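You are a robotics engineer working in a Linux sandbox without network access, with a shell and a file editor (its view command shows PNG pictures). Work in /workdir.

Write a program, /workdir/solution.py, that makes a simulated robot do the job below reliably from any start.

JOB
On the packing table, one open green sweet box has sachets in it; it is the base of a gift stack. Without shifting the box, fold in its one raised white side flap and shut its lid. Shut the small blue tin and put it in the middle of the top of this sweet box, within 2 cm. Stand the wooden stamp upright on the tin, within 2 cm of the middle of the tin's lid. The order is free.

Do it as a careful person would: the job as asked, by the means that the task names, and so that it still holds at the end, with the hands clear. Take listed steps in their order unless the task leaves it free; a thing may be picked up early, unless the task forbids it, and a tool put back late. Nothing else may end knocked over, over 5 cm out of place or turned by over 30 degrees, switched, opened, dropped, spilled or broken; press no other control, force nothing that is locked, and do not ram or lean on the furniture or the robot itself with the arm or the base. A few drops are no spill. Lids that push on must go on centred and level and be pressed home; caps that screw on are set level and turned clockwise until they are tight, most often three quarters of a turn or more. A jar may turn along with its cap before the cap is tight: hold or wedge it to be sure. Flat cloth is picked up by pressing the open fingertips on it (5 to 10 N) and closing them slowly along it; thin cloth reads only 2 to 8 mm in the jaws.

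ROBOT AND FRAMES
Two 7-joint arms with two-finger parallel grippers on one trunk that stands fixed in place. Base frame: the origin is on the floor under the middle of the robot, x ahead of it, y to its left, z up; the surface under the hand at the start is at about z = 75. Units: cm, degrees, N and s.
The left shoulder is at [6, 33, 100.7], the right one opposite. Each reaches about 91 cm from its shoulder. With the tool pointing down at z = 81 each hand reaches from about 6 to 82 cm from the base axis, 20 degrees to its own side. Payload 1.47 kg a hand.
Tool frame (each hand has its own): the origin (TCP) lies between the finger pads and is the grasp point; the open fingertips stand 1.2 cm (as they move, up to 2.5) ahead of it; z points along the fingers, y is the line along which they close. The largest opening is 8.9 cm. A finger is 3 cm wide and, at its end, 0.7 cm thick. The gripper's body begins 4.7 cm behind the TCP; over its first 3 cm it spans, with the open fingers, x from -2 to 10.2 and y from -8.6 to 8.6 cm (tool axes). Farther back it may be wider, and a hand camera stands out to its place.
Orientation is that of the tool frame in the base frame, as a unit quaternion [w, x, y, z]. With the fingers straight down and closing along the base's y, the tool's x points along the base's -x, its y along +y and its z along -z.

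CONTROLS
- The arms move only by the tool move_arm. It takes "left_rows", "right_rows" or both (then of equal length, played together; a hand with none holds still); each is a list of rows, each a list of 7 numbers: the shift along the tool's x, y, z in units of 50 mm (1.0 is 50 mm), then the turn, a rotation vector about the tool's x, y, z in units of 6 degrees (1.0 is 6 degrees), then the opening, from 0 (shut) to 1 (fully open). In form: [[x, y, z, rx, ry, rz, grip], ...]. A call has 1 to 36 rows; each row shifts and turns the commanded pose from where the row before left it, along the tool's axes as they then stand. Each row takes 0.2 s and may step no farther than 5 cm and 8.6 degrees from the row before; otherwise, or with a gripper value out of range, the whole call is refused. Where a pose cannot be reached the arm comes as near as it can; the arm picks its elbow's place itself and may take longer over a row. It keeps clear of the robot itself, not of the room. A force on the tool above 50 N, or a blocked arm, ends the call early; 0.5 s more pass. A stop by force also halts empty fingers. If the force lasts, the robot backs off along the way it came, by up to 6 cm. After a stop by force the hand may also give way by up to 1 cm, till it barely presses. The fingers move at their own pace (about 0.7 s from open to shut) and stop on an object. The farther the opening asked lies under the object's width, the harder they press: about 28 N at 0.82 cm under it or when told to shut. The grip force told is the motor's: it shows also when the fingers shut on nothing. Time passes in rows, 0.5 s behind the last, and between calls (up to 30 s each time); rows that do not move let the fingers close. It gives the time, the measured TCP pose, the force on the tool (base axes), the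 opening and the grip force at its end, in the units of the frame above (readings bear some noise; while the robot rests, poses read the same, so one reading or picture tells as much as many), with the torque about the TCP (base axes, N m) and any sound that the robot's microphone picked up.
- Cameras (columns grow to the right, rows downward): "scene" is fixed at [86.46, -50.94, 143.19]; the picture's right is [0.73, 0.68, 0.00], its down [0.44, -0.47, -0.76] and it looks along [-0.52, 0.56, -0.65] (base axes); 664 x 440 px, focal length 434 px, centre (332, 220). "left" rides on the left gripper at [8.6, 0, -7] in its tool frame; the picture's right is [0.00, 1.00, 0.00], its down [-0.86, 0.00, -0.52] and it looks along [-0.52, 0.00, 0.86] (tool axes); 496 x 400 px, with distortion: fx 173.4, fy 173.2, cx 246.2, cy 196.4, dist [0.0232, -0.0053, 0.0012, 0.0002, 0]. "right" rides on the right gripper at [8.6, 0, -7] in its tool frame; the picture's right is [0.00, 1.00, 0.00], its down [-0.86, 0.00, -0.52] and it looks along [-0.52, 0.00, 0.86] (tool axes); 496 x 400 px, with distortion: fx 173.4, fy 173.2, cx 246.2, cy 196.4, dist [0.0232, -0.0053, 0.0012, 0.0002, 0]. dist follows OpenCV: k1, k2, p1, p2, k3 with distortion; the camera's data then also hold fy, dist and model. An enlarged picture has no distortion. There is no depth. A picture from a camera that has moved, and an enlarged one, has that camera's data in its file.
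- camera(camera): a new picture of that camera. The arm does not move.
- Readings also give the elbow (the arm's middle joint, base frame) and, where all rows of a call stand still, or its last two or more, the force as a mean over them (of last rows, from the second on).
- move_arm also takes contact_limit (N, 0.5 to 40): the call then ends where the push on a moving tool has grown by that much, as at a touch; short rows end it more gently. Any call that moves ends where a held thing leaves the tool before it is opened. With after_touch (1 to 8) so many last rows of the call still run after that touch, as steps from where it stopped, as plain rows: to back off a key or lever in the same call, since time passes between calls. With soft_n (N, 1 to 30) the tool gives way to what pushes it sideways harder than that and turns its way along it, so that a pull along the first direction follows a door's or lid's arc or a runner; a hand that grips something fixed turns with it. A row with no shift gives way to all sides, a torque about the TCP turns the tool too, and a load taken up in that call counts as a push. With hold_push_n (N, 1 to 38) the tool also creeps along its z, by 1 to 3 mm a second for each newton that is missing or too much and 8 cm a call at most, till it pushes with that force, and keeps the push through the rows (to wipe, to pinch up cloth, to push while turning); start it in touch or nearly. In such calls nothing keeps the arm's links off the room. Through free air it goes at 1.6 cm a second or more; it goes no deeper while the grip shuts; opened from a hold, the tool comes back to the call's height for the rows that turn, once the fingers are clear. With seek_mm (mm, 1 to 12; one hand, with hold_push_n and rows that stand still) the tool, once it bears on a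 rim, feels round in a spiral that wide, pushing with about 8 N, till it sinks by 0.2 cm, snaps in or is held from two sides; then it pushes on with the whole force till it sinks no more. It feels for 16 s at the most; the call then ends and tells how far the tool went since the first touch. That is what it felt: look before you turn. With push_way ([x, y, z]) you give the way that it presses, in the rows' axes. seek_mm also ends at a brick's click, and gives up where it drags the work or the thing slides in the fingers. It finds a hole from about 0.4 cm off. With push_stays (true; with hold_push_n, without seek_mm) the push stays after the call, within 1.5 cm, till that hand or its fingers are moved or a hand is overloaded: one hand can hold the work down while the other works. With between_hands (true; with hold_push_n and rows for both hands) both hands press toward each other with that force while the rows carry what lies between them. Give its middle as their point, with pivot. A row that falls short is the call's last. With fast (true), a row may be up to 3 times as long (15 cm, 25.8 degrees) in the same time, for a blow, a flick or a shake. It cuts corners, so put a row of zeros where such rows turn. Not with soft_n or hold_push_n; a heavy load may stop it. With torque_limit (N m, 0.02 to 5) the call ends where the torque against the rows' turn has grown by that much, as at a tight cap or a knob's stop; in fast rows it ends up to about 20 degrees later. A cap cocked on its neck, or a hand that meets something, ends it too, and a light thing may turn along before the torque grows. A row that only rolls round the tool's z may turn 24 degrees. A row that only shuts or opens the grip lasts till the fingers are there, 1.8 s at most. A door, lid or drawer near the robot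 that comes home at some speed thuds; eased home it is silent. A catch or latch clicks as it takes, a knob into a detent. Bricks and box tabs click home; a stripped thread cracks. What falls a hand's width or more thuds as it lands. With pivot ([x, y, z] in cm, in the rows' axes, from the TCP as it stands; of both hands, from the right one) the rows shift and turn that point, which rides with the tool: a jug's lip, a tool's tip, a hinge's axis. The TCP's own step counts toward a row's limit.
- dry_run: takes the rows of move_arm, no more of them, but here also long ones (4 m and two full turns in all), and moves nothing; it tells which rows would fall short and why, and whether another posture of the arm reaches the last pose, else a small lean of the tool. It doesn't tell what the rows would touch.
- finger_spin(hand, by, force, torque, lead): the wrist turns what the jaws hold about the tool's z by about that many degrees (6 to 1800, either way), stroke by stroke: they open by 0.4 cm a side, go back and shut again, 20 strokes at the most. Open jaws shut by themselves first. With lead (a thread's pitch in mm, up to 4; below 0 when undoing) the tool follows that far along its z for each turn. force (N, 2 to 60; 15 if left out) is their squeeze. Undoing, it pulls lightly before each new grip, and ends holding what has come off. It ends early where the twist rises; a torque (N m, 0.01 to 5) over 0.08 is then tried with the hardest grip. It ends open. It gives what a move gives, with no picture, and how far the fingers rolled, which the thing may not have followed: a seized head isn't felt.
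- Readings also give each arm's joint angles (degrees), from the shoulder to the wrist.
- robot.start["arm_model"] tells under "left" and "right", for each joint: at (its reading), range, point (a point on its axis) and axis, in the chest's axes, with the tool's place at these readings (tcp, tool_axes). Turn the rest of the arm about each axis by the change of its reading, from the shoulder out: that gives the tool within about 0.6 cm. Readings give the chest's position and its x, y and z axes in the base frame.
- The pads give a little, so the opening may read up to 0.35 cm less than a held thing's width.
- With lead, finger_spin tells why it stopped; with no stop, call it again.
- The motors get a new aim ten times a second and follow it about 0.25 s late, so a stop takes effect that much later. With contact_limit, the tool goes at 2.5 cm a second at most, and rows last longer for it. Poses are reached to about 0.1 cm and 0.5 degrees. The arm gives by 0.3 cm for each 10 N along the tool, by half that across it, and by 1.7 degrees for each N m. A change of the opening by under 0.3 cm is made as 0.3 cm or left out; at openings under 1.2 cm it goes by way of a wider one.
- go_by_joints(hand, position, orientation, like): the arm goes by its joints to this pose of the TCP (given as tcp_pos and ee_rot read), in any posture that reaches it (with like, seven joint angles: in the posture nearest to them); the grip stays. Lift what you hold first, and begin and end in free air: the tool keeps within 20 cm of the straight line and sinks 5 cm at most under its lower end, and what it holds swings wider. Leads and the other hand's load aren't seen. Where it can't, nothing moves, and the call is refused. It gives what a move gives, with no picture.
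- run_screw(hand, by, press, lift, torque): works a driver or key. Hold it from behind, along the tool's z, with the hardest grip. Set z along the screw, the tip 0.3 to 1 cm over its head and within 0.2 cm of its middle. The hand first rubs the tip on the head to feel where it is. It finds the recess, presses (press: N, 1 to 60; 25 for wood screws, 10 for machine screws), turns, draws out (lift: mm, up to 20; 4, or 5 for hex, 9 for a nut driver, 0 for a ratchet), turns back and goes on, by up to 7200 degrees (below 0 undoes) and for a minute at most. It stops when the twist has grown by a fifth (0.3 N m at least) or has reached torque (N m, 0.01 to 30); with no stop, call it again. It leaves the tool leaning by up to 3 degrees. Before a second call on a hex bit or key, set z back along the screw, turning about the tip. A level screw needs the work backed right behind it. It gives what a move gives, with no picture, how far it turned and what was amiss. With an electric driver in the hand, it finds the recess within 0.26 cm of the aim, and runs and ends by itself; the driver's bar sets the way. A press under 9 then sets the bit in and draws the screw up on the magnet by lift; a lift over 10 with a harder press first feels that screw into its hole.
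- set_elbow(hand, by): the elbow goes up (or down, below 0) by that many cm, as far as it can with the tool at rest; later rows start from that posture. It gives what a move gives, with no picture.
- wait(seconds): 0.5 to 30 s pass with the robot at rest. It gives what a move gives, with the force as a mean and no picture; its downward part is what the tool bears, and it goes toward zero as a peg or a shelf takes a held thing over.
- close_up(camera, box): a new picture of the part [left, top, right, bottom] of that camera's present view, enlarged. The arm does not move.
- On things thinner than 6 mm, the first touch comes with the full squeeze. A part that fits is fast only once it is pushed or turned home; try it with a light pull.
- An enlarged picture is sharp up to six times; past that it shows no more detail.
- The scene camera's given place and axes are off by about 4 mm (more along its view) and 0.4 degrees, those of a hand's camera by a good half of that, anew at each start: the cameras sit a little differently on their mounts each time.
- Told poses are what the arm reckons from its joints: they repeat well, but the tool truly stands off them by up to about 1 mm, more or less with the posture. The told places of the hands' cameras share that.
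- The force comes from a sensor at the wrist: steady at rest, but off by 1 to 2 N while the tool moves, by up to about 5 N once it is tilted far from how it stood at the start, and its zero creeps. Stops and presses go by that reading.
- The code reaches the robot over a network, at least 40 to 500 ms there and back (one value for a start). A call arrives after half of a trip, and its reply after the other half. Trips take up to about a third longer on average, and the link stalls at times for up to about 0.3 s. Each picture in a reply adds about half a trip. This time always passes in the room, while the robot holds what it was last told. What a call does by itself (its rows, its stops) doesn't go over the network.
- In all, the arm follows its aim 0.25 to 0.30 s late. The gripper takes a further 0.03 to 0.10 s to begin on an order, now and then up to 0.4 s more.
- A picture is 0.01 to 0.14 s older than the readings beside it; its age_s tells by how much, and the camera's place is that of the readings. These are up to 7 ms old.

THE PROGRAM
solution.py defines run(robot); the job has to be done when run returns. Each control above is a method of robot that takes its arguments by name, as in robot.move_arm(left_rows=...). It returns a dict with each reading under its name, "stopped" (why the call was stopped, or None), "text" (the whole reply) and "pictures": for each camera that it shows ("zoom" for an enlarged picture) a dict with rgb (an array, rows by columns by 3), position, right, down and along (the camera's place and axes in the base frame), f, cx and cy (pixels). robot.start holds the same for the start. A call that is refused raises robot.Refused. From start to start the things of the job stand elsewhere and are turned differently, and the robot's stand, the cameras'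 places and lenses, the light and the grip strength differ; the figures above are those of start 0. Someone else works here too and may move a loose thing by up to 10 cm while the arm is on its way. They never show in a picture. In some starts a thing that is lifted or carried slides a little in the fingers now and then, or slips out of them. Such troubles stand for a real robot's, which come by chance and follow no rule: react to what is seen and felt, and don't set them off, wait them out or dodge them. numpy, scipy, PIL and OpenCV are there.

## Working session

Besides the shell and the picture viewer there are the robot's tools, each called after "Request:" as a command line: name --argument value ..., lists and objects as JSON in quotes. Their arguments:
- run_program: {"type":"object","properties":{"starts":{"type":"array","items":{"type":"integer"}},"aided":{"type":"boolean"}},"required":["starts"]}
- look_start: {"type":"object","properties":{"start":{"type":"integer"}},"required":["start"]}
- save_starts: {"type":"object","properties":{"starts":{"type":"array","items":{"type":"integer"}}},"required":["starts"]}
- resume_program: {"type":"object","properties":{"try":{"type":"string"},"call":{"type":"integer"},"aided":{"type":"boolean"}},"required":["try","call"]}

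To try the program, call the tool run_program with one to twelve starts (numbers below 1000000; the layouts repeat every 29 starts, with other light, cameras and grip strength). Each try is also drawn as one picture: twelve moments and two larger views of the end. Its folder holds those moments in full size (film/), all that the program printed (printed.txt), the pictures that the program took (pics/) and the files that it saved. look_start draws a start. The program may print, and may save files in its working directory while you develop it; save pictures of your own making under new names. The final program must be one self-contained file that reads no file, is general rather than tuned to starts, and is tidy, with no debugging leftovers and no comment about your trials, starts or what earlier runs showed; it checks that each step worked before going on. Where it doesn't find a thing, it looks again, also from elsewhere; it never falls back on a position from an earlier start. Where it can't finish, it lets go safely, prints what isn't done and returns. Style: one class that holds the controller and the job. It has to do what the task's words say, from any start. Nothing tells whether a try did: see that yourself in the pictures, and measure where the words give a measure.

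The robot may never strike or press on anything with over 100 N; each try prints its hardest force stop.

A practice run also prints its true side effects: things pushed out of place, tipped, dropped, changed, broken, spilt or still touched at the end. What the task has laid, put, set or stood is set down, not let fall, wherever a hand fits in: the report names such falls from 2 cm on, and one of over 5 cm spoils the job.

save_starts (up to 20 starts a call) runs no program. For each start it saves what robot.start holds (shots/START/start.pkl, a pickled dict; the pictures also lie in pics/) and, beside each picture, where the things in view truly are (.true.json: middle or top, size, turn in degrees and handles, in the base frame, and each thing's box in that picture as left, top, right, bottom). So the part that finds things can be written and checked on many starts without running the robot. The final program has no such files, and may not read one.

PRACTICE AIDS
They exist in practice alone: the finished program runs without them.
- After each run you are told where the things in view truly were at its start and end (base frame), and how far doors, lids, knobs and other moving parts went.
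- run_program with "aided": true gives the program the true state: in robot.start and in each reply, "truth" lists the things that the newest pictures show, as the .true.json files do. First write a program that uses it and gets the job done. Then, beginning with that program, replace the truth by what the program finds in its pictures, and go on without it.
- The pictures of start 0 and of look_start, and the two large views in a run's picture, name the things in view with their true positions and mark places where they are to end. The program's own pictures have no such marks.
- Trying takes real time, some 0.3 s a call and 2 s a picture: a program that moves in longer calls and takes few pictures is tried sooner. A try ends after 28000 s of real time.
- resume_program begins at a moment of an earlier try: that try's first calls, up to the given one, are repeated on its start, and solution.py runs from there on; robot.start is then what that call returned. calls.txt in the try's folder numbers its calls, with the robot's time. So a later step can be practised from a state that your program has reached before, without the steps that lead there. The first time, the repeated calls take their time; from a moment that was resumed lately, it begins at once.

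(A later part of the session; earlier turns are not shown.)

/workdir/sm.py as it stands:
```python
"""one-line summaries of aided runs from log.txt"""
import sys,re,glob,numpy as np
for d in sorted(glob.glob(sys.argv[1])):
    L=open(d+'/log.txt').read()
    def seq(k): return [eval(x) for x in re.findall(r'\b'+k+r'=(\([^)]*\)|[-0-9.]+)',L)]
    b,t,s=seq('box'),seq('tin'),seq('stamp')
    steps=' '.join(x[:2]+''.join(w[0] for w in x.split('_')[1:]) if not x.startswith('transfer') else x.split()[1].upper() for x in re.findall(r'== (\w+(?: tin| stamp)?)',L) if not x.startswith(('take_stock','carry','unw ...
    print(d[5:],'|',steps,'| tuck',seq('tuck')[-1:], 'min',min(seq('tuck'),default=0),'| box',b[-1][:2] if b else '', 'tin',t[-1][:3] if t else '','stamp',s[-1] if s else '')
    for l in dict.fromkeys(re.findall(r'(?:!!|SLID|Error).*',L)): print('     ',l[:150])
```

Request:
run_program --starts '[53,66,67,70,71,80,81,84,85,88]' --aided true

```text
start 53: the program ran to its end; ended at 200 s after 108 calls; force stops 0; side effects: none; picture: runs/024_start53/film.png
truly, at the start (base frame, cm): right packed box right dust flap middle [53.7, 9.3, 82.2], turned to 29.9 degrees (shut 0.0, open 150.0); right packed box lid middle [54.9, 16.0, 86.5], turned to 66.0 degrees (shut 0.0, open 115.0); ink pad lid middle [45.6, -10.0, 79.3], turned to 49.9 degrees (shut 0.0, open 135.0); ink pad middle [46.9, -10.2, 75.7], turned 85.0 degrees; right packed box top top [55.0, 16.0, 86.6], turned -75.0 degrees; rubber stamp middle [86.4, -8.7, 78.9], turned -95.0 degrees; right packed box tuck flap middle [52.0, 15.2, 91.7], turned to 62.1 degrees (shut 10.0, open 80.0); right packed box left dust flap middle [50.6, 21.0, 81.5], turned to -0.0 degrees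 (shut 0.0, open 150.0); sweet sachet middle [52.1, 15.4, 77.8], turned 15.0 degrees; packed sweet box middle [51.8, 15.2, 78.3], turned -75.0 degrees; sweet sachet middle [52.1, 15.4, 77.2], turned 15.0 degrees; sweet sachet middle [52.1, 15.4, 76.6], turned 15.0 degrees; sweet sachet middle [52.1, 15.4, 76.1], turned 15.0 degrees
truly, at the end (base frame, cm): right packed box right dust flap middle [53.9, 9.7, 81.5], turned to -0.0 degrees (shut 0.0, open 150.0); right packed box lid middle [52.1, 15.4, 81.6], turned to -0.0 degrees (shut 0.0, open 115.0); ink pad lid middle [52.4, 15.4, 83.2], turned to -0.0 degrees (shut 0.0, open 135.0); ink pad middle [52.3, 15.3, 82.4], turned 106.0 degrees; right packed box top top [52.0, 15.3, 81.7], turned -75.0 degrees; rubber stamp middle [52.3, 15.3, 87.3], turned -90.0 degrees; right packed box left dust flap middle [50.7, 21.1, 81.5], turned to -0.0 degrees (shut 0.0, open 150.0); right packed box tuck flap middle [47.1, 14.0, 80.7], turned to 9.9 degrees (shut 10.0, open 80.0)
truly, parts that move: right packed box right dust flap turns from 0 (shut) to 150 (open) degrees: 29.9 at the start, -0 to 29.9 on the way, -0 at the end; right packed box lid turns from 0 (shut) to 115 (open) degrees: 66 at the start, -0 to 66 on the way, -0 at the end; ink pad lid turns from 0 (shut) to 135 (open) degrees: 49.9 at the start, -0 to 49.9 on the way, -0 at the end; right packed box tuck flap turns from 10 (shut) to 80 (open) degrees: 62.1 at the start, 6.1 to 72.8 on the way, 9.9 at the end; right packed box left dust flap turns from 0 (shut) to 150 (open) degrees: -0 at the start, -0 to -0 on the way, -0 at the end; check scale tare button slides from 0 (shut) to 2 (open) mm: -0 at the start, -0 to -0 on the way, -0 at the end
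The gift stack is built.

start 66: the program ran to its end; ended at 191 s after 97 calls; force stops 0; side effects: none; picture: runs/024_start66/film.png
truly, at the start (base frame, cm): right packed box right dust flap middle [59.8, 12.3, 82.2], turned to 29.9 degrees (shut 0.0, open 150.0); right packed box lid middle [60.4, 19.1, 86.5], turned to 66.0 degrees (shut 0.0, open 115.0); ink pad lid middle [53.8, -10.7, 79.3], turned to 49.9 degrees (shut 0.0, open 135.0); ink pad middle [55.2, -10.6, 75.7], turned 91.0 degrees; right packed box top top [60.4, 19.1, 86.6], turned -69.0 degrees; rubber stamp middle [91.8, -24.4, 78.9], turned -89.0 degrees; right packed box tuck flap middle [57.6, 18.0, 91.7], turned to 62.1 degrees (shut 10.0, open 80.0); right packed box left dust flap middle [55.6, 23.6, 81.5], turned to -0.0 degrees (shut 0.0, open 150.0); sweet sachet middle [57.7, 18.2, 77.8], turned 21.0 degrees; packed sweet box middle [57.4, 17.9, 78.3], turned -69.0 degrees; sweet sachet middle [57.7, 18.2, 77.2], turned 21.0 degrees; sweet sachet middle [57.7, 18.2, 76.6], turned 21.0 degrees; sweet sachet middle [69.1, 12.6, 75.3], turned 149.0 degrees; sweet sachet middle [74.0, 24.1, 75.8], turned -50.0 degrees; sweet sachet middle [76.0, 19.8, 76.1], turned -40.0 degrees
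truly, at the end (base frame, cm): right packed box right dust flap middle [59.7, 12.4, 81.5], turned to -0.0 degrees (shut 0.0, open 150.0); right packed box lid middle [57.3, 17.9, 81.6], turned to -0.0 degrees (shut 0.0, open 115.0); ink pad lid middle [57.2, 18.0, 83.2], turned to -0.0 degrees (shut 0.0, open 135.0); ink pad middle [57.0, 18.0, 82.4], turned 112.0 degrees; right packed box top top [57.3, 17.8, 81.7], turned -69.0 degrees; rubber stamp middle [57.2, 17.8, 87.3], turned -83.0 degrees; right packed box left dust flap middle [55.3, 23.5, 81.5], turned to -0.0 degrees (shut 0.0, open 150.0)
truly, parts that move: right packed box right dust flap turns from 0 (shut) to 150 (open) degrees: 29.9 at the start, -0 to 29.9 on the way, -0 at the end; right packed box lid turns from 0 (shut) to 115 (open) degrees: 66 at the start, -0 to 66 on the way, -0 at the end; ink pad lid turns from 0 (shut) to 135 (open) degrees: 49.9 at the start, -0 to 49.9 on the way, -0 at the end; right packed box tuck flap turns from 10 (shut) to 80 (open) degrees: 62.1 at the start, -3.5 to 73.2 on the way, 9.9 at the end; right packed box left dust flap turns from 0 (shut) to 150 (open) degrees: -0 at the start, -0 to -0 on the way, -0 at the end; check scale tare button slides from 0 (shut) to 2 (open) mm: -0 at the start, -0 to -0 on the way, -0 at the end
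The gift stack is built.

start 67: the program ran to its end; ended at 233 s after 96 calls; force stops 0; side effects: none; picture: runs/024_start67/film.png
truly, at the start (base frame, cm): right packed box right dust flap middle [52.9, 13.4, 82.2], turned to 29.9 degrees (shut 0.0, open 150.0); right packed box lid middle [53.3, 20.2, 86.5], turned to 66.0 degrees (shut 0.0, open 115.0); ink pad lid middle [47.7, -10.2, 79.3], turned to 49.9 degrees (shut 0.0, open 135.0); ink pad middle [49.1, -10.1, 75.7], turned 93.0 degrees; right packed box top top [53.4, 20.2, 86.6], turned -68.0 degrees; rubber stamp middle [87.6, -5.9, 78.9], turned -87.0 degrees; right packed box tuck flap middle [50.6, 19.1, 91.7], turned to 62.1 degrees (shut 10.0, open 80.0); right packed box left dust flap middle [48.4, 24.6, 81.5], turned to -0.0 degrees (shut 0.0, open 150.0); sweet sachet middle [50.6, 19.2, 77.8], turned 23.0 degrees; packed sweet box middle [50.4, 19.0, 78.3], turned -68.0 degrees; sweet sachet middle [50.6, 19.2, 77.2], turned 23.0 degrees; sweet sachet middle [50.6, 19.2, 76.6], turned 23.0 degrees; sweet sachet middle [50.6, 19.2, 76.1], turned 23.0 degrees; sweet sachet middle [62.2, 13.9, 75.3], turned 150.0 degrees; sweet sachet middle [66.9, 25.5, 75.8], turned -48.0 degrees; sweet sachet middle [68.9, 21.2, 76.1], turned -39.0 degrees
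truly, at the end (base frame, cm): right packed box right dust flap middle [52.8, 13.5, 81.5], turned to -0.0 degrees (shut 0.0, open 150.0); right packed box lid middle [50.4, 18.9, 81.6], turned to -0.0 degrees (shut 0.0, open 115.0); ink pad lid middle [50.7, 18.7, 83.2], turned to -0.0 degrees (shut 0.0, open 135.0); ink pad middle [50.6, 18.6, 82.4], turned 112.0 degrees; right packed box top top [50.4, 18.9, 81.7], turned -68.0 degrees; rubber stamp middle [51.2, 18.7, 87.3], turned -81.0 degrees; right packed box left dust flap middle [48.4, 24.5, 81.5], turned to -0.0 degrees (shut 0.0, open 150.0); right packed box tuck flap middle [45.6, 17.0, 80.7], turned to 9.9 degrees (shut 10.0, open 80.0); tuck flap middle [50.0, 71.4, 75.0], turned to -0.3 degrees (shut 0.0, open 90.0); tuck flap middle [50.0, 71.8, 75.1], turned to -0.3 degrees (shut 0.0, open 90.0); tuck flap middle [44.8, 76.4, 75.7], turned to -0.0 degrees (shut 0.0, open 90.0); tuck flap middle [46.3, 76.3, 75.3], turned to 0.0 degrees (shut 0.0, open 90.0); sweet sachet middle [50.6, 19.2, 77.8], turned 23.0 degrees
truly, parts that move: right packed box right dust flap turns from 0 (shut) to 150 (open) degrees: 29.9 at the start, -0 to 29.9 on the way, -0 at the end; right packed box lid turns from 0 (shut) to 115 (open) degrees: 66 at the start, -0 to 66 on the way, -0 at the end; ink pad lid turns from 0 (shut) to 135 (open) degrees: 49.9 at the start, -0 to 49.9 on the way, -0 at the end; right packed box tuck flap turns from 10 (shut) to 80 (open) degrees: 62.1 at the start, 1 to 72.5 on the way, 9.9 at the end; right packed box left dust flap turns from 0 (shut) to 150 (open) degrees: -0 at the start, -0 to -0 on the way, -0 at the end; tuck flap turns from 0 (shut) to 90 (open) degrees: -0.3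 at the start, -0.3 to -0.3 on the way, -0.3 at the end; tuck flap turns from 0 (shut) to 90 (open) degrees: -0.3 at the start, -0.3 to -0.3 on the way, -0.3 at the end; tuck flap turns from 0 (shut) to 90 (open) degrees: -0 at the start, -0 to -0 on the way, -0 at the end
The gift stack is built.

start 70: the program ran to its end; ended at 181 s after 94 calls; force stops 0; side effects: none; picture: runs/024_start70/film.png
truly, at the start (base frame, cm): right packed box right dust flap middle [53.1, 7.3, 82.2], turned to 29.9 degrees (shut 0.0, open 150.0); right packed box lid middle [54.1, 14.0, 86.5], turned to 66.0 degrees (shut 0.0, open 115.0); ink pad lid middle [45.9, -11.5, 79.3], turned to 49.9 degrees (shut 0.0, open 135.0); ink pad middle [47.3, -11.6, 75.7], turned 88.0 degrees; right packed box top top [54.1, 14.0, 86.6], turned -73.0 degrees; rubber stamp middle [59.9, -2.3, 78.9], turned -92.0 degrees; right packed box tuck flap middle [51.2, 13.1, 91.7], turned to 62.1 degrees (shut 10.0, open 80.0); right packed box left dust flap middle [49.5, 18.8, 81.5], turned to -0.0 degrees (shut 0.0, open 150.0); sweet sachet middle [51.3, 13.2, 77.8], turned 18.0 degrees; packed sweet box middle [51.0, 13.0, 78.3], turned -73.0 degrees; sweet sachet middle [51.3, 13.2, 77.2], turned 18.0 degrees; sweet sachet middle [51.3, 13.2, 76.6], turned 18.0 degrees; sweet sachet middle [51.3, 13.2, 76.1], turned 18.0 degrees; sweet sachet middle [62.4, 7.0, 75.3], turned 146.0 degrees; sweet sachet middle [68.0, 18.1, 75.8], turned -53.0 degrees; sweet sachet middle [69.7, 13.8, 76.1], turned -43.0 degrees
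truly, at the end (base frame, cm): right packed box right dust flap middle [53.0, 7.4, 81.5], turned to -0.0 degrees (shut 0.0, open 150.0); right packed box lid middle [51.0, 13.0, 81.6], turned to -0.0 degrees (shut 0.0, open 115.0); ink pad lid middle [51.0, 13.0, 83.2], turned to -0.0 degrees (shut 0.0, open 135.0); ink pad middle [50.9, 12.9, 82.4], turned 108.0 degrees; right packed box top top [51.0, 13.0, 81.7], turned -72.0 degrees; rubber stamp middle [51.1, 13.1, 87.3], turned -87.0 degrees; right packed box left dust flap middle [49.4, 18.7, 81.5], turned to -0.0 degrees (shut 0.0, open 150.0); right packed box tuck flap middle [46.1, 11.4, 80.7], turned to 9.9 degrees (shut 10.0, open 80.0); sweet sachet middle [51.2, 13.2, 77.8], turned 18.0 degrees; packed sweet box middle [51.0, 13.0, 78.3], turned -72.0 degrees; sweet sachet middle [51.2, 13.2, 77.2], turned 18.0 degrees; sweet sachet middle [51.2, 13.2, 76.6], turned 18.0 degrees; sweet sachet middle [51.2, 13.2, 76.1], turned 18.0 degrees; sweet sachet middle [51.3, 14.2, 75.5], turned 18.0 degrees; check scale tare button middle [48.3, -60.5, 76.9], slid to -0.0 (shut 0.0, open 0.2); check scale middle [56.7, -54.8, 75.9], turned -88.0 degrees
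truly, parts that move: right packed box right dust flap turns from 0 (shut) to 150 (open) degrees: 29.9 at the start, -0 to 29.9 on the way, -0 at the end; right packed box lid turns from 0 (shut) to 115 (open) degrees: 66 at the start, -0 to 66 on the way, -0 at the end; ink pad lid turns from 0 (shut) to 135 (open) degrees: 49.9 at the start, -0 to 49.9 on the way, -0 at the end; right packed box tuck flap turns from 10 (shut) to 80 (open) degrees: 62.1 at the start, -2.2 to 72.3 on the way, 9.9 at the end; right packed box left dust flap turns from 0 (shut) to 150 (open) degrees: -0 at the start, -0 to -0 on the way, -0 at the end; tuck flap turns from 0 (shut) to 90 (open) degrees: -0 at the start, -0 to -0 on the way, -0 at the end; tuck flap turns from 0 (shut) to 90 (open) degrees: -0.3 at the start, -0.3 to -0.3 on the way, -0.3 at the end; tuck flap turns from 0 (shut) to 90 (open) degrees: -0.3 at the start, -0.3 to -0.3 on the way, -0.3 at the end
The gift stack is built.

start 71: the program ran to its end; ended at 192 s after 96 calls; force stops 0; side effects: none; picture: runs/024_start71/film.png
truly, at the start (base frame, cm): right packed box right dust flap middle [60.5, 8.0, 82.2], turned to 29.9 degrees (shut 0.0, open 150.0); right packed box lid middle [61.9, 14.6, 86.5], turned to 66.0 degrees (shut 0.0, open 115.0); ink pad lid middle [51.0, -11.5, 79.3], turned to 49.9 degrees (shut 0.0, open 135.0); ink pad middle [52.3, -11.7, 75.7], turned 84.0 degrees; right packed box top top [61.9, 14.6, 86.6], turned -76.0 degrees; rubber stamp middle [66.1, -13.4, 78.9], turned -96.0 degrees; right packed box tuck flap middle [59.0, 13.9, 91.7], turned to 62.1 degrees (shut 10.0, open 80.0); right packed box left dust flap middle [57.6, 19.7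, 81.5], turned to -0.0 degrees (shut 0.0, open 150.0); sweet sachet middle [59.1, 14.0, 77.8], turned 14.0 degrees; packed sweet box middle [58.8, 13.8, 78.3], turned -76.0 degrees; sweet sachet middle [59.1, 14.0, 77.2], turned 14.0 degrees; sweet sachet middle [59.1, 14.0, 76.6], turned 14.0 degrees; sweet sachet middle [59.1, 14.0, 76.1], turned 14.0 degrees
truly, at the end (base frame, cm): right packed box right dust flap middle [60.4, 8.1, 81.5], turned to -0.0 degrees (shut 0.0, open 150.0); right packed box lid middle [58.8, 13.8, 81.6], turned to -0.0 degrees (shut 0.0, open 115.0); ink pad lid middle [58.8, 13.7, 83.2], turned to -0.0 degrees (shut 0.0, open 135.0); ink pad middle [58.7, 13.7, 82.4], turned 104.0 degrees; right packed box top top [58.7, 13.8, 81.7], turned -76.0 degrees; rubber stamp middle [58.7, 13.9, 87.3], turned -91.0 degrees; right packed box tuck flap middle [53.8, 12.6, 80.7], turned to 9.9 degrees (shut 10.0, open 80.0)
truly, parts that move: right packed box right dust flap turns from 0 (shut) to 150 (open) degrees: 29.9 at the start, -0 to 29.9 on the way, -0 at the end; right packed box lid turns from 0 (shut) to 115 (open) degrees: 66 at the start, -0 to 66 on the way, -0 at the end; ink pad lid turns from 0 (shut) to 135 (open) degrees: 49.9 at the start, -0 to 49.9 on the way, -0 at the end; right packed box tuck flap turns from 10 (shut) to 80 (open) degrees: 62.1 at the start, 0.1 to 73.2 on the way, 9.9 at the end; right packed box left dust flap turns from 0 (shut) to 150 (open) degrees: -0 at the start, -0 to -0 on the way, -0 at the end; check scale tare button slides from 0 (shut) to 2 (open) mm: -0 at the start, -0 to -0 on the way, -0 at the end
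The gift stack is built.

start 80: the program ran to its end; ended at 195 s after 97 calls; force stops 0; side effects: none; picture: runs/024_start80/film.png
truly, at the start (base frame, cm): right packed box right dust flap middle [59.3, 7.4, 82.2], turned to 29.9 degrees (shut 0.0, open 150.0); right packed box lid middle [59.9, 14.1, 86.5], turned to 66.0 degrees (shut 0.0, open 115.0); ink pad lid middle [53.6, -15.2, 79.3], turned to 49.9 degrees (shut 0.0, open 135.0); ink pad middle [55.0, -15.1, 75.7], turned 91.0 degrees; right packed box top top [59.9, 14.1, 86.6], turned -70.0 degrees; rubber stamp middle [81.9, -29.5, 78.9], turned -89.0 degrees; right packed box tuck flap middle [57.1, 13.1, 91.7], turned to 62.1 degrees (shut 10.0, open 80.0); right packed box left dust flap middle [55.1, 18.7, 81.5], turned to -0.0 degrees (shut 0.0, open 150.0); sweet sachet middle [57.1, 13.2, 77.8], turned 21.0 degrees; packed sweet box middle [56.9, 13.0, 78.3], turned -70.0 degrees; sweet sachet middle [57.1, 13.2, 77.2], turned 21.0 degrees; sweet sachet middle [57.1, 13.2, 76.6], turned 21.0 degrees; sweet sachet middle [57.1, 13.2, 76.1], turned 21.0 degrees; sweet sachet middle [68.5, 7.6, 75.3], turned 149.0 degrees; sweet sachet middle [73.5, 19.0, 75.8], turned -50.0 degrees; sweet sachet middle [74.9, 28.0, 77.1], turned -66.0 degrees
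truly, at the end (base frame, cm): right packed box right dust flap middle [58.8, 7.4, 81.5], turned to -0.0 degrees (shut 0.0, open 150.0); right packed box lid middle [56.6, 12.9, 81.6], turned to -0.0 degrees (shut 0.0, open 115.0); ink pad lid middle [56.3, 13.2, 83.2], turned to -0.0 degrees (shut 0.0, open 135.0); ink pad middle [56.2, 13.1, 82.4], turned 110.0 degrees; right packed box top top [56.5, 12.9, 81.7], turned -70.0 degrees; rubber stamp middle [55.5, 12.8, 87.3], turned -85.0 degrees; right packed box tuck flap middle [51.7, 11.1, 80.7], turned to 9.9 degrees (shut 10.0, open 80.0); tuck flap middle [53.0, 70.6, 75.7], turned to -0.0 degrees (shut 0.0, open 90.0); upper dust flap middle [47.2, 74.1, 75.3], turned to 0.3 degrees (shut 0.0, open 90.0); tuck flap middle [58.0, 65.4, 75.0], turned to -0.3 degrees (shut 0.0, open 90.0); tuck flap middle [58.1, 65.8, 75.1], turned to -0.3 degrees (shut 0.0, open 90.0); tuck flap middle [54.5, 70.5, 75.3], turned to 0.0 degrees (shut 0.0, open 90.0); right packed box left dust flap middle [54.7, 18.5, 81.5], turned to -0.0 degrees (shut 0.0, open 150.0); tuck flap middle [55.0, 71.2, 75.5], turned to 0.0 degrees (shut 0.0, open 90.0)
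truly, parts that move: right packed box right dust flap turns from 0 (shut) to 150 (open) degrees: 29.9 at the start, -0 to 29.9 on the way, -0 at the end; right packed box lid turns from 0 (shut) to 115 (open) degrees: 66 at the start, -0 to 66 on the way, -0 at the end; ink pad lid turns from 0 (shut) to 135 (open) degrees: 49.9 at the start, -0 to 49.9 on the way, -0 at the end; right packed box tuck flap turns from 10 (shut) to 80 (open) degrees: 62.1 at the start, 1.1 to 72.2 on the way, 9.9 at the end; right packed box left dust flap turns from 0 (shut) to 150 (open) degrees: -0 at the start, -0 to -0 on the way, -0 at the end; tuck flap turns from 0 (shut) to 90 (open) degrees: -0 at the start, -0 to -0 on the way, -0 at the end; upper dust flap turns from 0 (shut) to 90 (open) degrees: 0.3 at the start, 0.3 to 0.3 on the way, 0.3 at the end; tuck flap turns from 0 (shut) to 90 (open) degrees: -0.3 at the start, -0.3 to -0.3 on the way, -0.3 at the end
The gift stack is built.

start 81: the program ran to its end; ended at 329 s after 165 calls; force stops 0; side effects: none; picture: runs/024_start81/film.png
truly, at the start (base frame, cm): right packed box right dust flap middle [44.9, 5.1, 82.2], turned to 29.9 degrees (shut 0.0, open 150.0); right packed box lid middle [44.8, 11.8, 86.5], turned to 66.0 degrees (shut 0.0, open 115.0); ink pad lid middle [40.5, -14.9, 79.3], turned to 49.9 degrees (shut 0.0, open 135.0); ink pad middle [41.8, -14.7, 75.7], turned 97.0 degrees; right packed box top top [44.8, 11.8, 86.6], turned -64.0 degrees; rubber stamp middle [85.7, -12.4, 78.9], turned -83.0 degrees; right packed box tuck flap middle [42.2, 10.5, 91.7], turned to 62.1 degrees (shut 10.0, open 80.0); right packed box left dust flap middle [39.6,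 15.8, 81.5], turned to -0.0 degrees (shut 0.0, open 150.0); sweet sachet middle [42.2, 10.6, 77.8], turned 27.0 degrees; packed sweet box middle [42.0, 10.4, 78.3], turned -64.0 degrees; sweet sachet middle [42.2, 10.6, 77.2], turned 27.0 degrees; sweet sachet middle [42.2, 10.6, 76.6], turned 27.0 degrees; sweet sachet middle [42.2, 10.6, 76.1], turned 27.0 degrees; sweet sachet middle [54.1, 6.2, 75.3], turned 155.0 degrees; sweet sachet middle [57.9, 18.1, 75.8], turned -44.0 degrees; sweet sachet middle [60.3, 14.1, 76.1], turned -34.0 degrees
truly, at the end (base frame, cm): right packed box right dust flap middle [44.8, 5.2, 81.5], turned to -0.0 degrees (shut 0.0, open 150.0); right packed box lid middle [41.9, 10.4, 81.6], turned to -0.0 degrees (shut 0.0, open 115.0); ink pad lid middle [42.2, 10.1, 83.2], turned to -0.0 degrees (shut 0.0, open 135.0); ink pad middle [42.1, 10.0, 82.4], turned 117.0 degrees; right packed box top top [41.9, 10.3, 81.7], turned -63.0 degrees; rubber stamp middle [42.2, 10.2, 87.3], turned -77.0 degrees; tuck flap middle [37.5, 62.6, 75.0], turned to -0.3 degrees (shut 0.0, open 90.0); tuck flap middle [37.5, 63.0, 75.1], turned to -0.3 degrees (shut 0.0, open 90.0); tuck flap middle [32.0, 67.2, 75.7], turned to -0.0 degrees (shut 0.0, open 90.0); tuck flap middle [33.5, 67.2, 75.3], turned to 0.0 degrees (shut 0.0, open 90.0); tuck flap middle [33.9, 68.0, 75.5], turned to 0.0 degrees (shut 0.0, open 90.0); lid panel middle [37.2, 68.1, 75.2], turned to 0.8 degrees (shut 0.0, open 90.0); right packed box tuck flap middle [37.3, 8.0, 80.7], turned to 9.9 degrees (shut 10.0, open 80.0); sweet sachet middle [46.4, 67.8, 76.0], turned 44.0 degrees; lid panel middle [34.2, 71.8, 75.8], turned to 0.4 degrees (shut 0.0, open 90.0);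 upper dust flap middle [25.9, 70.1, 75.3], turned to 0.3 degrees (shut 0.0, open 90.0)
truly, parts that move: right packed box right dust flap turns from 0 (shut) to 150 (open) degrees: 29.9 at the start, -0 to 29.9 on the way, -0 at the end; right packed box lid turns from 0 (shut) to 115 (open) degrees: 66 at the start, -0 to 66 on the way, -0 at the end; ink pad lid turns from 0 (shut) to 135 (open) degrees: 49.9 at the start, -0 to 49.9 on the way, -0 at the end; right packed box tuck flap turns from 10 (shut) to 80 (open) degrees: 62.1 at the start, -0.2 to 75.5 on the way, 9.9 at the end; right packed box left dust flap turns from 0 (shut) to 150 (open) degrees: -0 at the start, -0 to -0 on the way, -0 at the end; tuck flap turns from 0 (shut) to 90 (open) degrees: -0.3 at the start, -0.3 to -0.3 on the way, -0.3 at the end; tuck flap turns from 0 (shut) to 90 (open) degrees: -0.3 at the start, -0.3 to -0.3 on the way, -0.3 at the end; tuck flap turns from 0 (shut) to 90 (open) degrees: -0 at the start, -0 to -0 on the way, -0 at the end
Trouble: the tin slid too far in the fingers
Trouble: the fingers met something on their way to the tin
Trouble: the load slipped out of the right hand
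Trouble: the load slipped out of the right hand
The gift stack is built.

start 84: the program ran to its end; ended at 183 s after 95 calls; force stops 0; side effects: none; picture: runs/024_start84/film.png
truly, at the start (base frame, cm): right packed box right dust flap middle [51.4, 11.2, 82.2], turned to 29.9 degrees (shut 0.0, open 150.0); right packed box lid middle [52.1, 17.9, 86.5], turned to 66.0 degrees (shut 0.0, open 115.0); ink pad lid middle [44.6, -12.0, 79.3], turned to 49.9 degrees (shut 0.0, open 135.0); ink pad middle [46.0, -12.0, 75.7], turned 90.0 degrees; right packed box top top [52.1, 17.9, 86.6], turned -71.0 degrees; rubber stamp middle [54.2, -0.7, 78.9], turned -90.0 degrees; right packed box tuck flap middle [49.3, 16.9, 91.7], turned to 62.1 degrees (shut 10.0, open 80.0); right packed box left dust flap middle [47.4, 22.6, 81.5], turned to -0.0 degrees (shut 0.0, open 150.0); sweet sachet middle [49.3, 17.1, 77.8], turned 20.0 degrees; packed sweet box middle [49.1, 16.9, 78.3], turned -71.0 degrees; sweet sachet middle [49.3, 17.1, 77.2], turned 20.0 degrees; sweet sachet middle [49.3, 17.1, 76.6], turned 20.0 degrees; sweet sachet middle [49.3, 17.1, 76.1], turned 20.0 degrees; sweet sachet middle [60.6, 11.2, 75.3], turned 148.0 degrees
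truly, at the end (base frame, cm): right packed box right dust flap middle [50.8, 11.2, 81.5], turned to -0.0 degrees (shut 0.0, open 150.0); right packed box lid middle [48.6, 16.7, 81.6], turned to -0.0 degrees (shut 0.0, open 115.0); ink pad lid middle [48.0, 17.0, 83.2], turned to -0.0 degrees (shut 0.0, open 135.0); ink pad middle [47.9, 16.9, 82.4], turned 109.0 degrees; right packed box top top [48.6, 16.7, 81.7], turned -70.0 degrees; rubber stamp middle [47.8, 16.4, 87.3], turned -86.0 degrees; right packed box left dust flap middle [46.8, 22.4, 81.5], turned to -0.0 degrees (shut 0.0, open 150.0); tuck flap middle [51.1, 69.3, 75.0], turned to -0.3 degrees (shut 0.0, open 90.0); tuck flap middle [51.1, 69.6, 75.1], turned to -0.3 degrees (shut 0.0, open 90.0); tuck flap middle [46.1, 74.5, 75.7], turned to -0.0 degrees (shut 0.0, open 90.0); right packed box tuck flap middle [43.7, 14.9, 80.7], turned to 9.9 degrees (shut 10.0, open 80.0); tuck flap middle [47.6, 74.3, 75.3], turned to 0.0 degrees (shut 0.0, open 90.0); tuck flap middle [48.1, 75.1, 75.5], turned to 0.0 degrees (shut 0.0, open 90.0)
truly, parts that move: right packed box right dust flap turns from 0 (shut) to 150 (open) degrees: 29.9 at the start, -0 to 29.9 on the way, -0 at the end; right packed box lid turns from 0 (shut) to 115 (open) degrees: 66 at the start, -0 to 66 on the way, -0 at the end; ink pad lid turns from 0 (shut) to 135 (open) degrees: 49.9 at the start, -0 to 49.9 on the way, -0 at the end; right packed box tuck flap turns from 10 (shut) to 80 (open) degrees: 62.1 at the start, 2.1 to 74.1 on the way, 9.9 at the end; right packed box left dust flap turns from 0 (shut) to 150 (open) degrees: -0 at the start, -0 to -0 on the way, -0 at the end; tuck flap turns from 0 (shut)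 to 90 (open) degrees: -0.3 at the start, -0.3 to -0.3 on the way, -0.3 at the end; tuck flap turns from 0 (shut) to 90 (open) degrees: -0.3 at the start, -0.3 to -0.3 on the way, -0.3 at the end; tuck flap turns from 0 (shut) to 90 (open) degrees: -0 at the start, -0 to -0 on the way, -0 at the end
The gift stack is built.

start 85: the program ran to its end; ended at 225 s after 114 calls; force stops 0; side effects: none; picture: runs/024_start85/film.png
truly, at the start (base frame, cm): right packed box right dust flap middle [50.6, 20.7, 82.2], turned to 29.9 degrees (shut 0.0, open 150.0); right packed box lid middle [50.7, 27.5, 86.5], turned to 66.0 degrees (shut 0.0, open 115.0); ink pad lid middle [45.5, 0.7, 79.3], turned to 49.9 degrees (shut 0.0, open 135.0); ink pad middle [46.9, 0.9, 75.7], turned 96.0 degrees; right packed box top top [50.7, 27.5, 86.6], turned -65.0 degrees; rubber stamp middle [83.3, 8.7, 78.9], turned -84.0 degrees; right packed box tuck flap middle [48.0, 26.2, 91.7], turned to 62.1 degrees (shut 10.0, open 80.0); right packed box left dust flap middle [45.5, 31.6, 81.5], turned to -0.0 degrees (shut 0.0, open 150.0); sweet sachet middle [48.0, 26.4, 77.8], turned 26.0 degrees; packed sweet box middle [47.8, 26.1, 78.3], turned -65.0 degrees; sweet sachet middle [48.0, 26.4, 77.2], turned 26.0 degrees; sweet sachet middle [48.0, 26.4, 76.6], turned 26.0 degrees; sweet sachet middle [48.0, 26.4, 76.1], turned 26.0 degrees
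truly, at the end (base frame, cm): right packed box right dust flap middle [50.4, 20.8, 81.5], turned to -0.0 degrees (shut 0.0, open 150.0); right packed box lid middle [47.7, 26.1, 81.6], turned to -0.0 degrees (shut 0.0, open 115.0); ink pad lid middle [47.7, 26.2, 83.2], turned to -0.0 degrees (shut 0.0, open 135.0); ink pad middle [47.5, 26.1, 82.4], turned 115.0 degrees; right packed box top top [47.7, 26.1, 81.7], turned -65.0 degrees; rubber stamp middle [47.7, 26.2, 87.3], turned -35.0 degrees; right packed box tuck flap middle [43.0, 23.9, 80.7], turned to 9.9 degrees (shut 10.0, open 80.0); right packed box left dust flap middle [45.4, 31.6, 81.5], turned to -0.0 degrees (shut 0.0, open 150.0); sweet sachet middle [47.9, 26.3, 77.8], turned 26.0 degrees; packed sweet box middle [47.7, 26.1, 78.3], turned -65.0 degrees; sweet sachet middle [47.9, 26.3, 77.2], turned 26.0 degrees; sweet sachet middle [47.9, 26.3, 76.6], turned 26.0 degrees; sweet sachet middle [47.9, 26.3, 76.1], turned 26.0 degrees; sweet sachet middle [47.8, 27.3, 75.5], turned 26.0 degrees; check scale tare button middle [55.0, -47.2, 76.9], slid to -0.0 (shut 0.0, open 0.2); sweet sachet middle [59.9, 21.6, 75.3], turned 153.0 degrees
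truly, parts that move: right packed box right dust flap turns from 0 (shut) to 150 (open) degrees: 29.9 at the start, -0 to 29.9 on the way, -0 at the end; right packed box lid turns from 0 (shut) to 115 (open) degrees: 66 at the start, -0 to 66 on the way, -0 at the end; ink pad lid turns from 0 (shut) to 135 (open) degrees: 49.9 at the start, -0 to 49.9 on the way, -0 at the end; right packed box tuck flap turns from 10 (shut) to 80 (open) degrees: 62.1 at the start, -3.4 to 73.1 on the way, 9.9 at the end; right packed box left dust flap turns from 0 (shut) to 150 (open) degrees: -0 at the start, -0 to -0 on the way, -0 at the end; check scale tare button slides from 0 (shut) to 2 (open) mm: -0 at the start, -0 to -0 on the way, -0 at the end
Trouble: the stamp slid too far in the fingers
The gift stack is built.

start 88: the program ran to its end; ended at 203 s after 97 calls; force stops 0; side effects: none; picture: runs/024_start88/film.png
truly, at the start (base frame, cm): right packed box right dust flap middle [55.7, 10.5, 82.2], turned to 29.9 degrees (shut 0.0, open 150.0); right packed box lid middle [56.9, 17.2, 86.5], turned to 66.0 degrees (shut 0.0, open 115.0); ink pad lid middle [47.5, -11.8, 79.3], turned to 49.9 degrees (shut 0.0, open 135.0); ink pad middle [48.9, -11.9, 75.7], turned 86.0 degrees; right packed box top top [56.9, 17.2, 86.6], turned -75.0 degrees; rubber stamp middle [68.9, -33.2, 78.9], turned -94.0 degrees; right packed box tuck flap middle [54.0, 16.4, 91.7], turned to 62.1 degrees (shut 10.0, open 80.0); right packed box left dust flap middle [52.5, 22.1, 81.5], turned to -0.0 degrees (shut 0.0, open 150.0); sweet sachet middle [54.1, 16.5, 77.8], turned 16.0 degrees; packed sweet box middle [53.8, 16.3, 78.3], turned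 -75.0 degrees; sweet sachet middle [54.1, 16.5, 77.2], turned 16.0 degrees; sweet sachet middle [54.1, 16.5, 76.6], turned 16.0 degrees; sweet sachet middle [54.1, 16.5, 76.1], turned 16.0 degrees; sweet sachet middle [64.9, 9.9, 75.3], turned 144.0 degrees; sweet sachet middle [70.9, 20.8, 75.8], turned -55.0 degrees; sweet sachet middle [72.5, 16.4, 76.1], turned -45.0 degrees
truly, at the end (base frame, cm): right packed box right dust flap middle [55.5, 10.7, 81.5], turned to -0.0 degrees (shut 0.0, open 150.0); right packed box lid middle [53.7, 16.3, 81.6], turned to -0.0 degrees (shut 0.0, open 115.0); ink pad lid middle [53.8, 16.2, 83.2], turned to -0.0 degrees (shut 0.0, open 135.0); ink pad middle [53.6, 16.1, 82.4], turned 106.0 degrees; right packed box top top [53.7, 16.3, 81.7], turned -74.0 degrees; rubber stamp middle [53.8, 16.2, 87.3], turned -89.0 degrees; right packed box left dust flap middle [52.3, 22.1, 81.5], turned to -0.0 degrees (shut 0.0, open 150.0)
truly, parts that move: right packed box right dust flap turns from 0 (shut) to 150 (open) degrees: 29.9 at the start, -0 to 29.9 on the way, -0 at the end; right packed box lid turns from 0 (shut) to 115 (open) degrees: 66 at the start, -0 to 66 on the way, -0 at the end; ink pad lid turns from 0 (shut) to 135 (open) degrees: 49.9 at the start, -0 to 49.9 on the way, -0 at the end; right packed box tuck flap turns from 10 (shut) to 80 (open) degrees: 62.1 at the start, 0.1 to 73.5 on the way, 9.9 at the end; right packed box left dust flap turns from 0 (shut) to 150 (open) degrees: -0 at the start, -0 to -0 on the way, -0 at the end; check scale tare button slides from 0 (shut) to 2 (open) mm: -0 at the start, -0 to -0 on the way, -0 at the end
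The gift stack is built.
```

```bash
cd /workdir && python3 sm.py 'runs/024*' | head -100; wc -l main.py
```

```text
024_start53 | leg leg seb fof lol tut lol sht TIN TIN STAMP | tuck [9.9] min 6.1 | box (52.0, 15.3) tin (52.3, 15.3, 82.4) stamp (52.3, 15.3, 87.3, -90.0, 0)
024_start66 | leg leg seb fof lol tut lol sht TIN STAMP | tuck [9.9] min -3.5 | box (57.3, 17.8) tin (57.0, 18.0, 82.4) stamp (57.2, 17.8, 87.3, -83.0, 0)
024_start67 | leg leg seb fof lol tut lol sht TIN STAMP | tuck [9.9] min 1.0 | box (50.4, 18.9) tin (50.6, 18.6, 82.4) stamp (51.2, 18.7, 87.3, -81.0, 0)
024_start70 | leg leg seb fof lol tut lol sht TIN STAMP | tuck [9.9] min -2.2 | box (51.0, 13.0) tin (50.9, 12.9, 82.4) stamp (51.1, 13.1, 87.3, -87.0, 0)
024_start71 | leg leg seb fof lol tut lol sht TIN STAMP | tuck [9.9] min 0.1 | box (58.7, 13.8) tin (58.7, 13.7, 82.4) stamp (58.7, 13.9, 87.3, -91.0, 0)
024_start80 | leg leg seb fof lol tut lol sht TIN STAMP | tuck [9.9] min 1.1 | box (56.5, 12.9) tin (56.2, 13.1, 82.4) stamp (55.5, 12.8, 87.3, -85.0, 0)
      SLID [ 0.1  -0.13 -0.47] [1. 3. 0.]
024_start81 | leg leg seb fof lol tut lol sht TIN leg leg TIN leg leg TIN leg leg TIN leg leg TIN STAMP | tuck [9.9] min -0.2 | box (41.9, 10.3) tin (42.1, 10.0, 82.4) stamp (42.2, 10.2, 87.3, -77.0, 0)
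      SLID [-0.24  0.02 -3.04] [-1.  1.  3.]
      !!  the tin slid too far in the fingers
      !!  the fingers met something on their way to the tin
      !!  the load slipped out of the right hand
024_start84 | leg leg seb fof lol tut lol sht TIN STAMP | tuck [9.9] min 2.1 | box (48.6, 16.7) tin (47.9, 16.9, 82.4) stamp (47.8, 16.4, 87.3, -86.0, 0)
024_start85 | leg leg seb fof lol tut lol sht TIN STAMP leg leg STAMP | tuck [9.9] min -3.4 | box (47.7, 26.1) tin (47.5, 26.1, 82.4) stamp (47.7, 26.2, 87.3, -35.0, 0)
      SLID [-1.88 -0.19 -2.19] [-1.  8.  6.]
      !!  the stamp slid too far in the fingers
024_start88 | leg leg seb fof lol tut lol sht TIN STAMP | tuck [9.9] min 0.1 | box (53.7, 16.3) tin (53.6, 16.1, 82.4) stamp (53.8, 16.2, 87.3, -89.0, 0)
964 main.py
```

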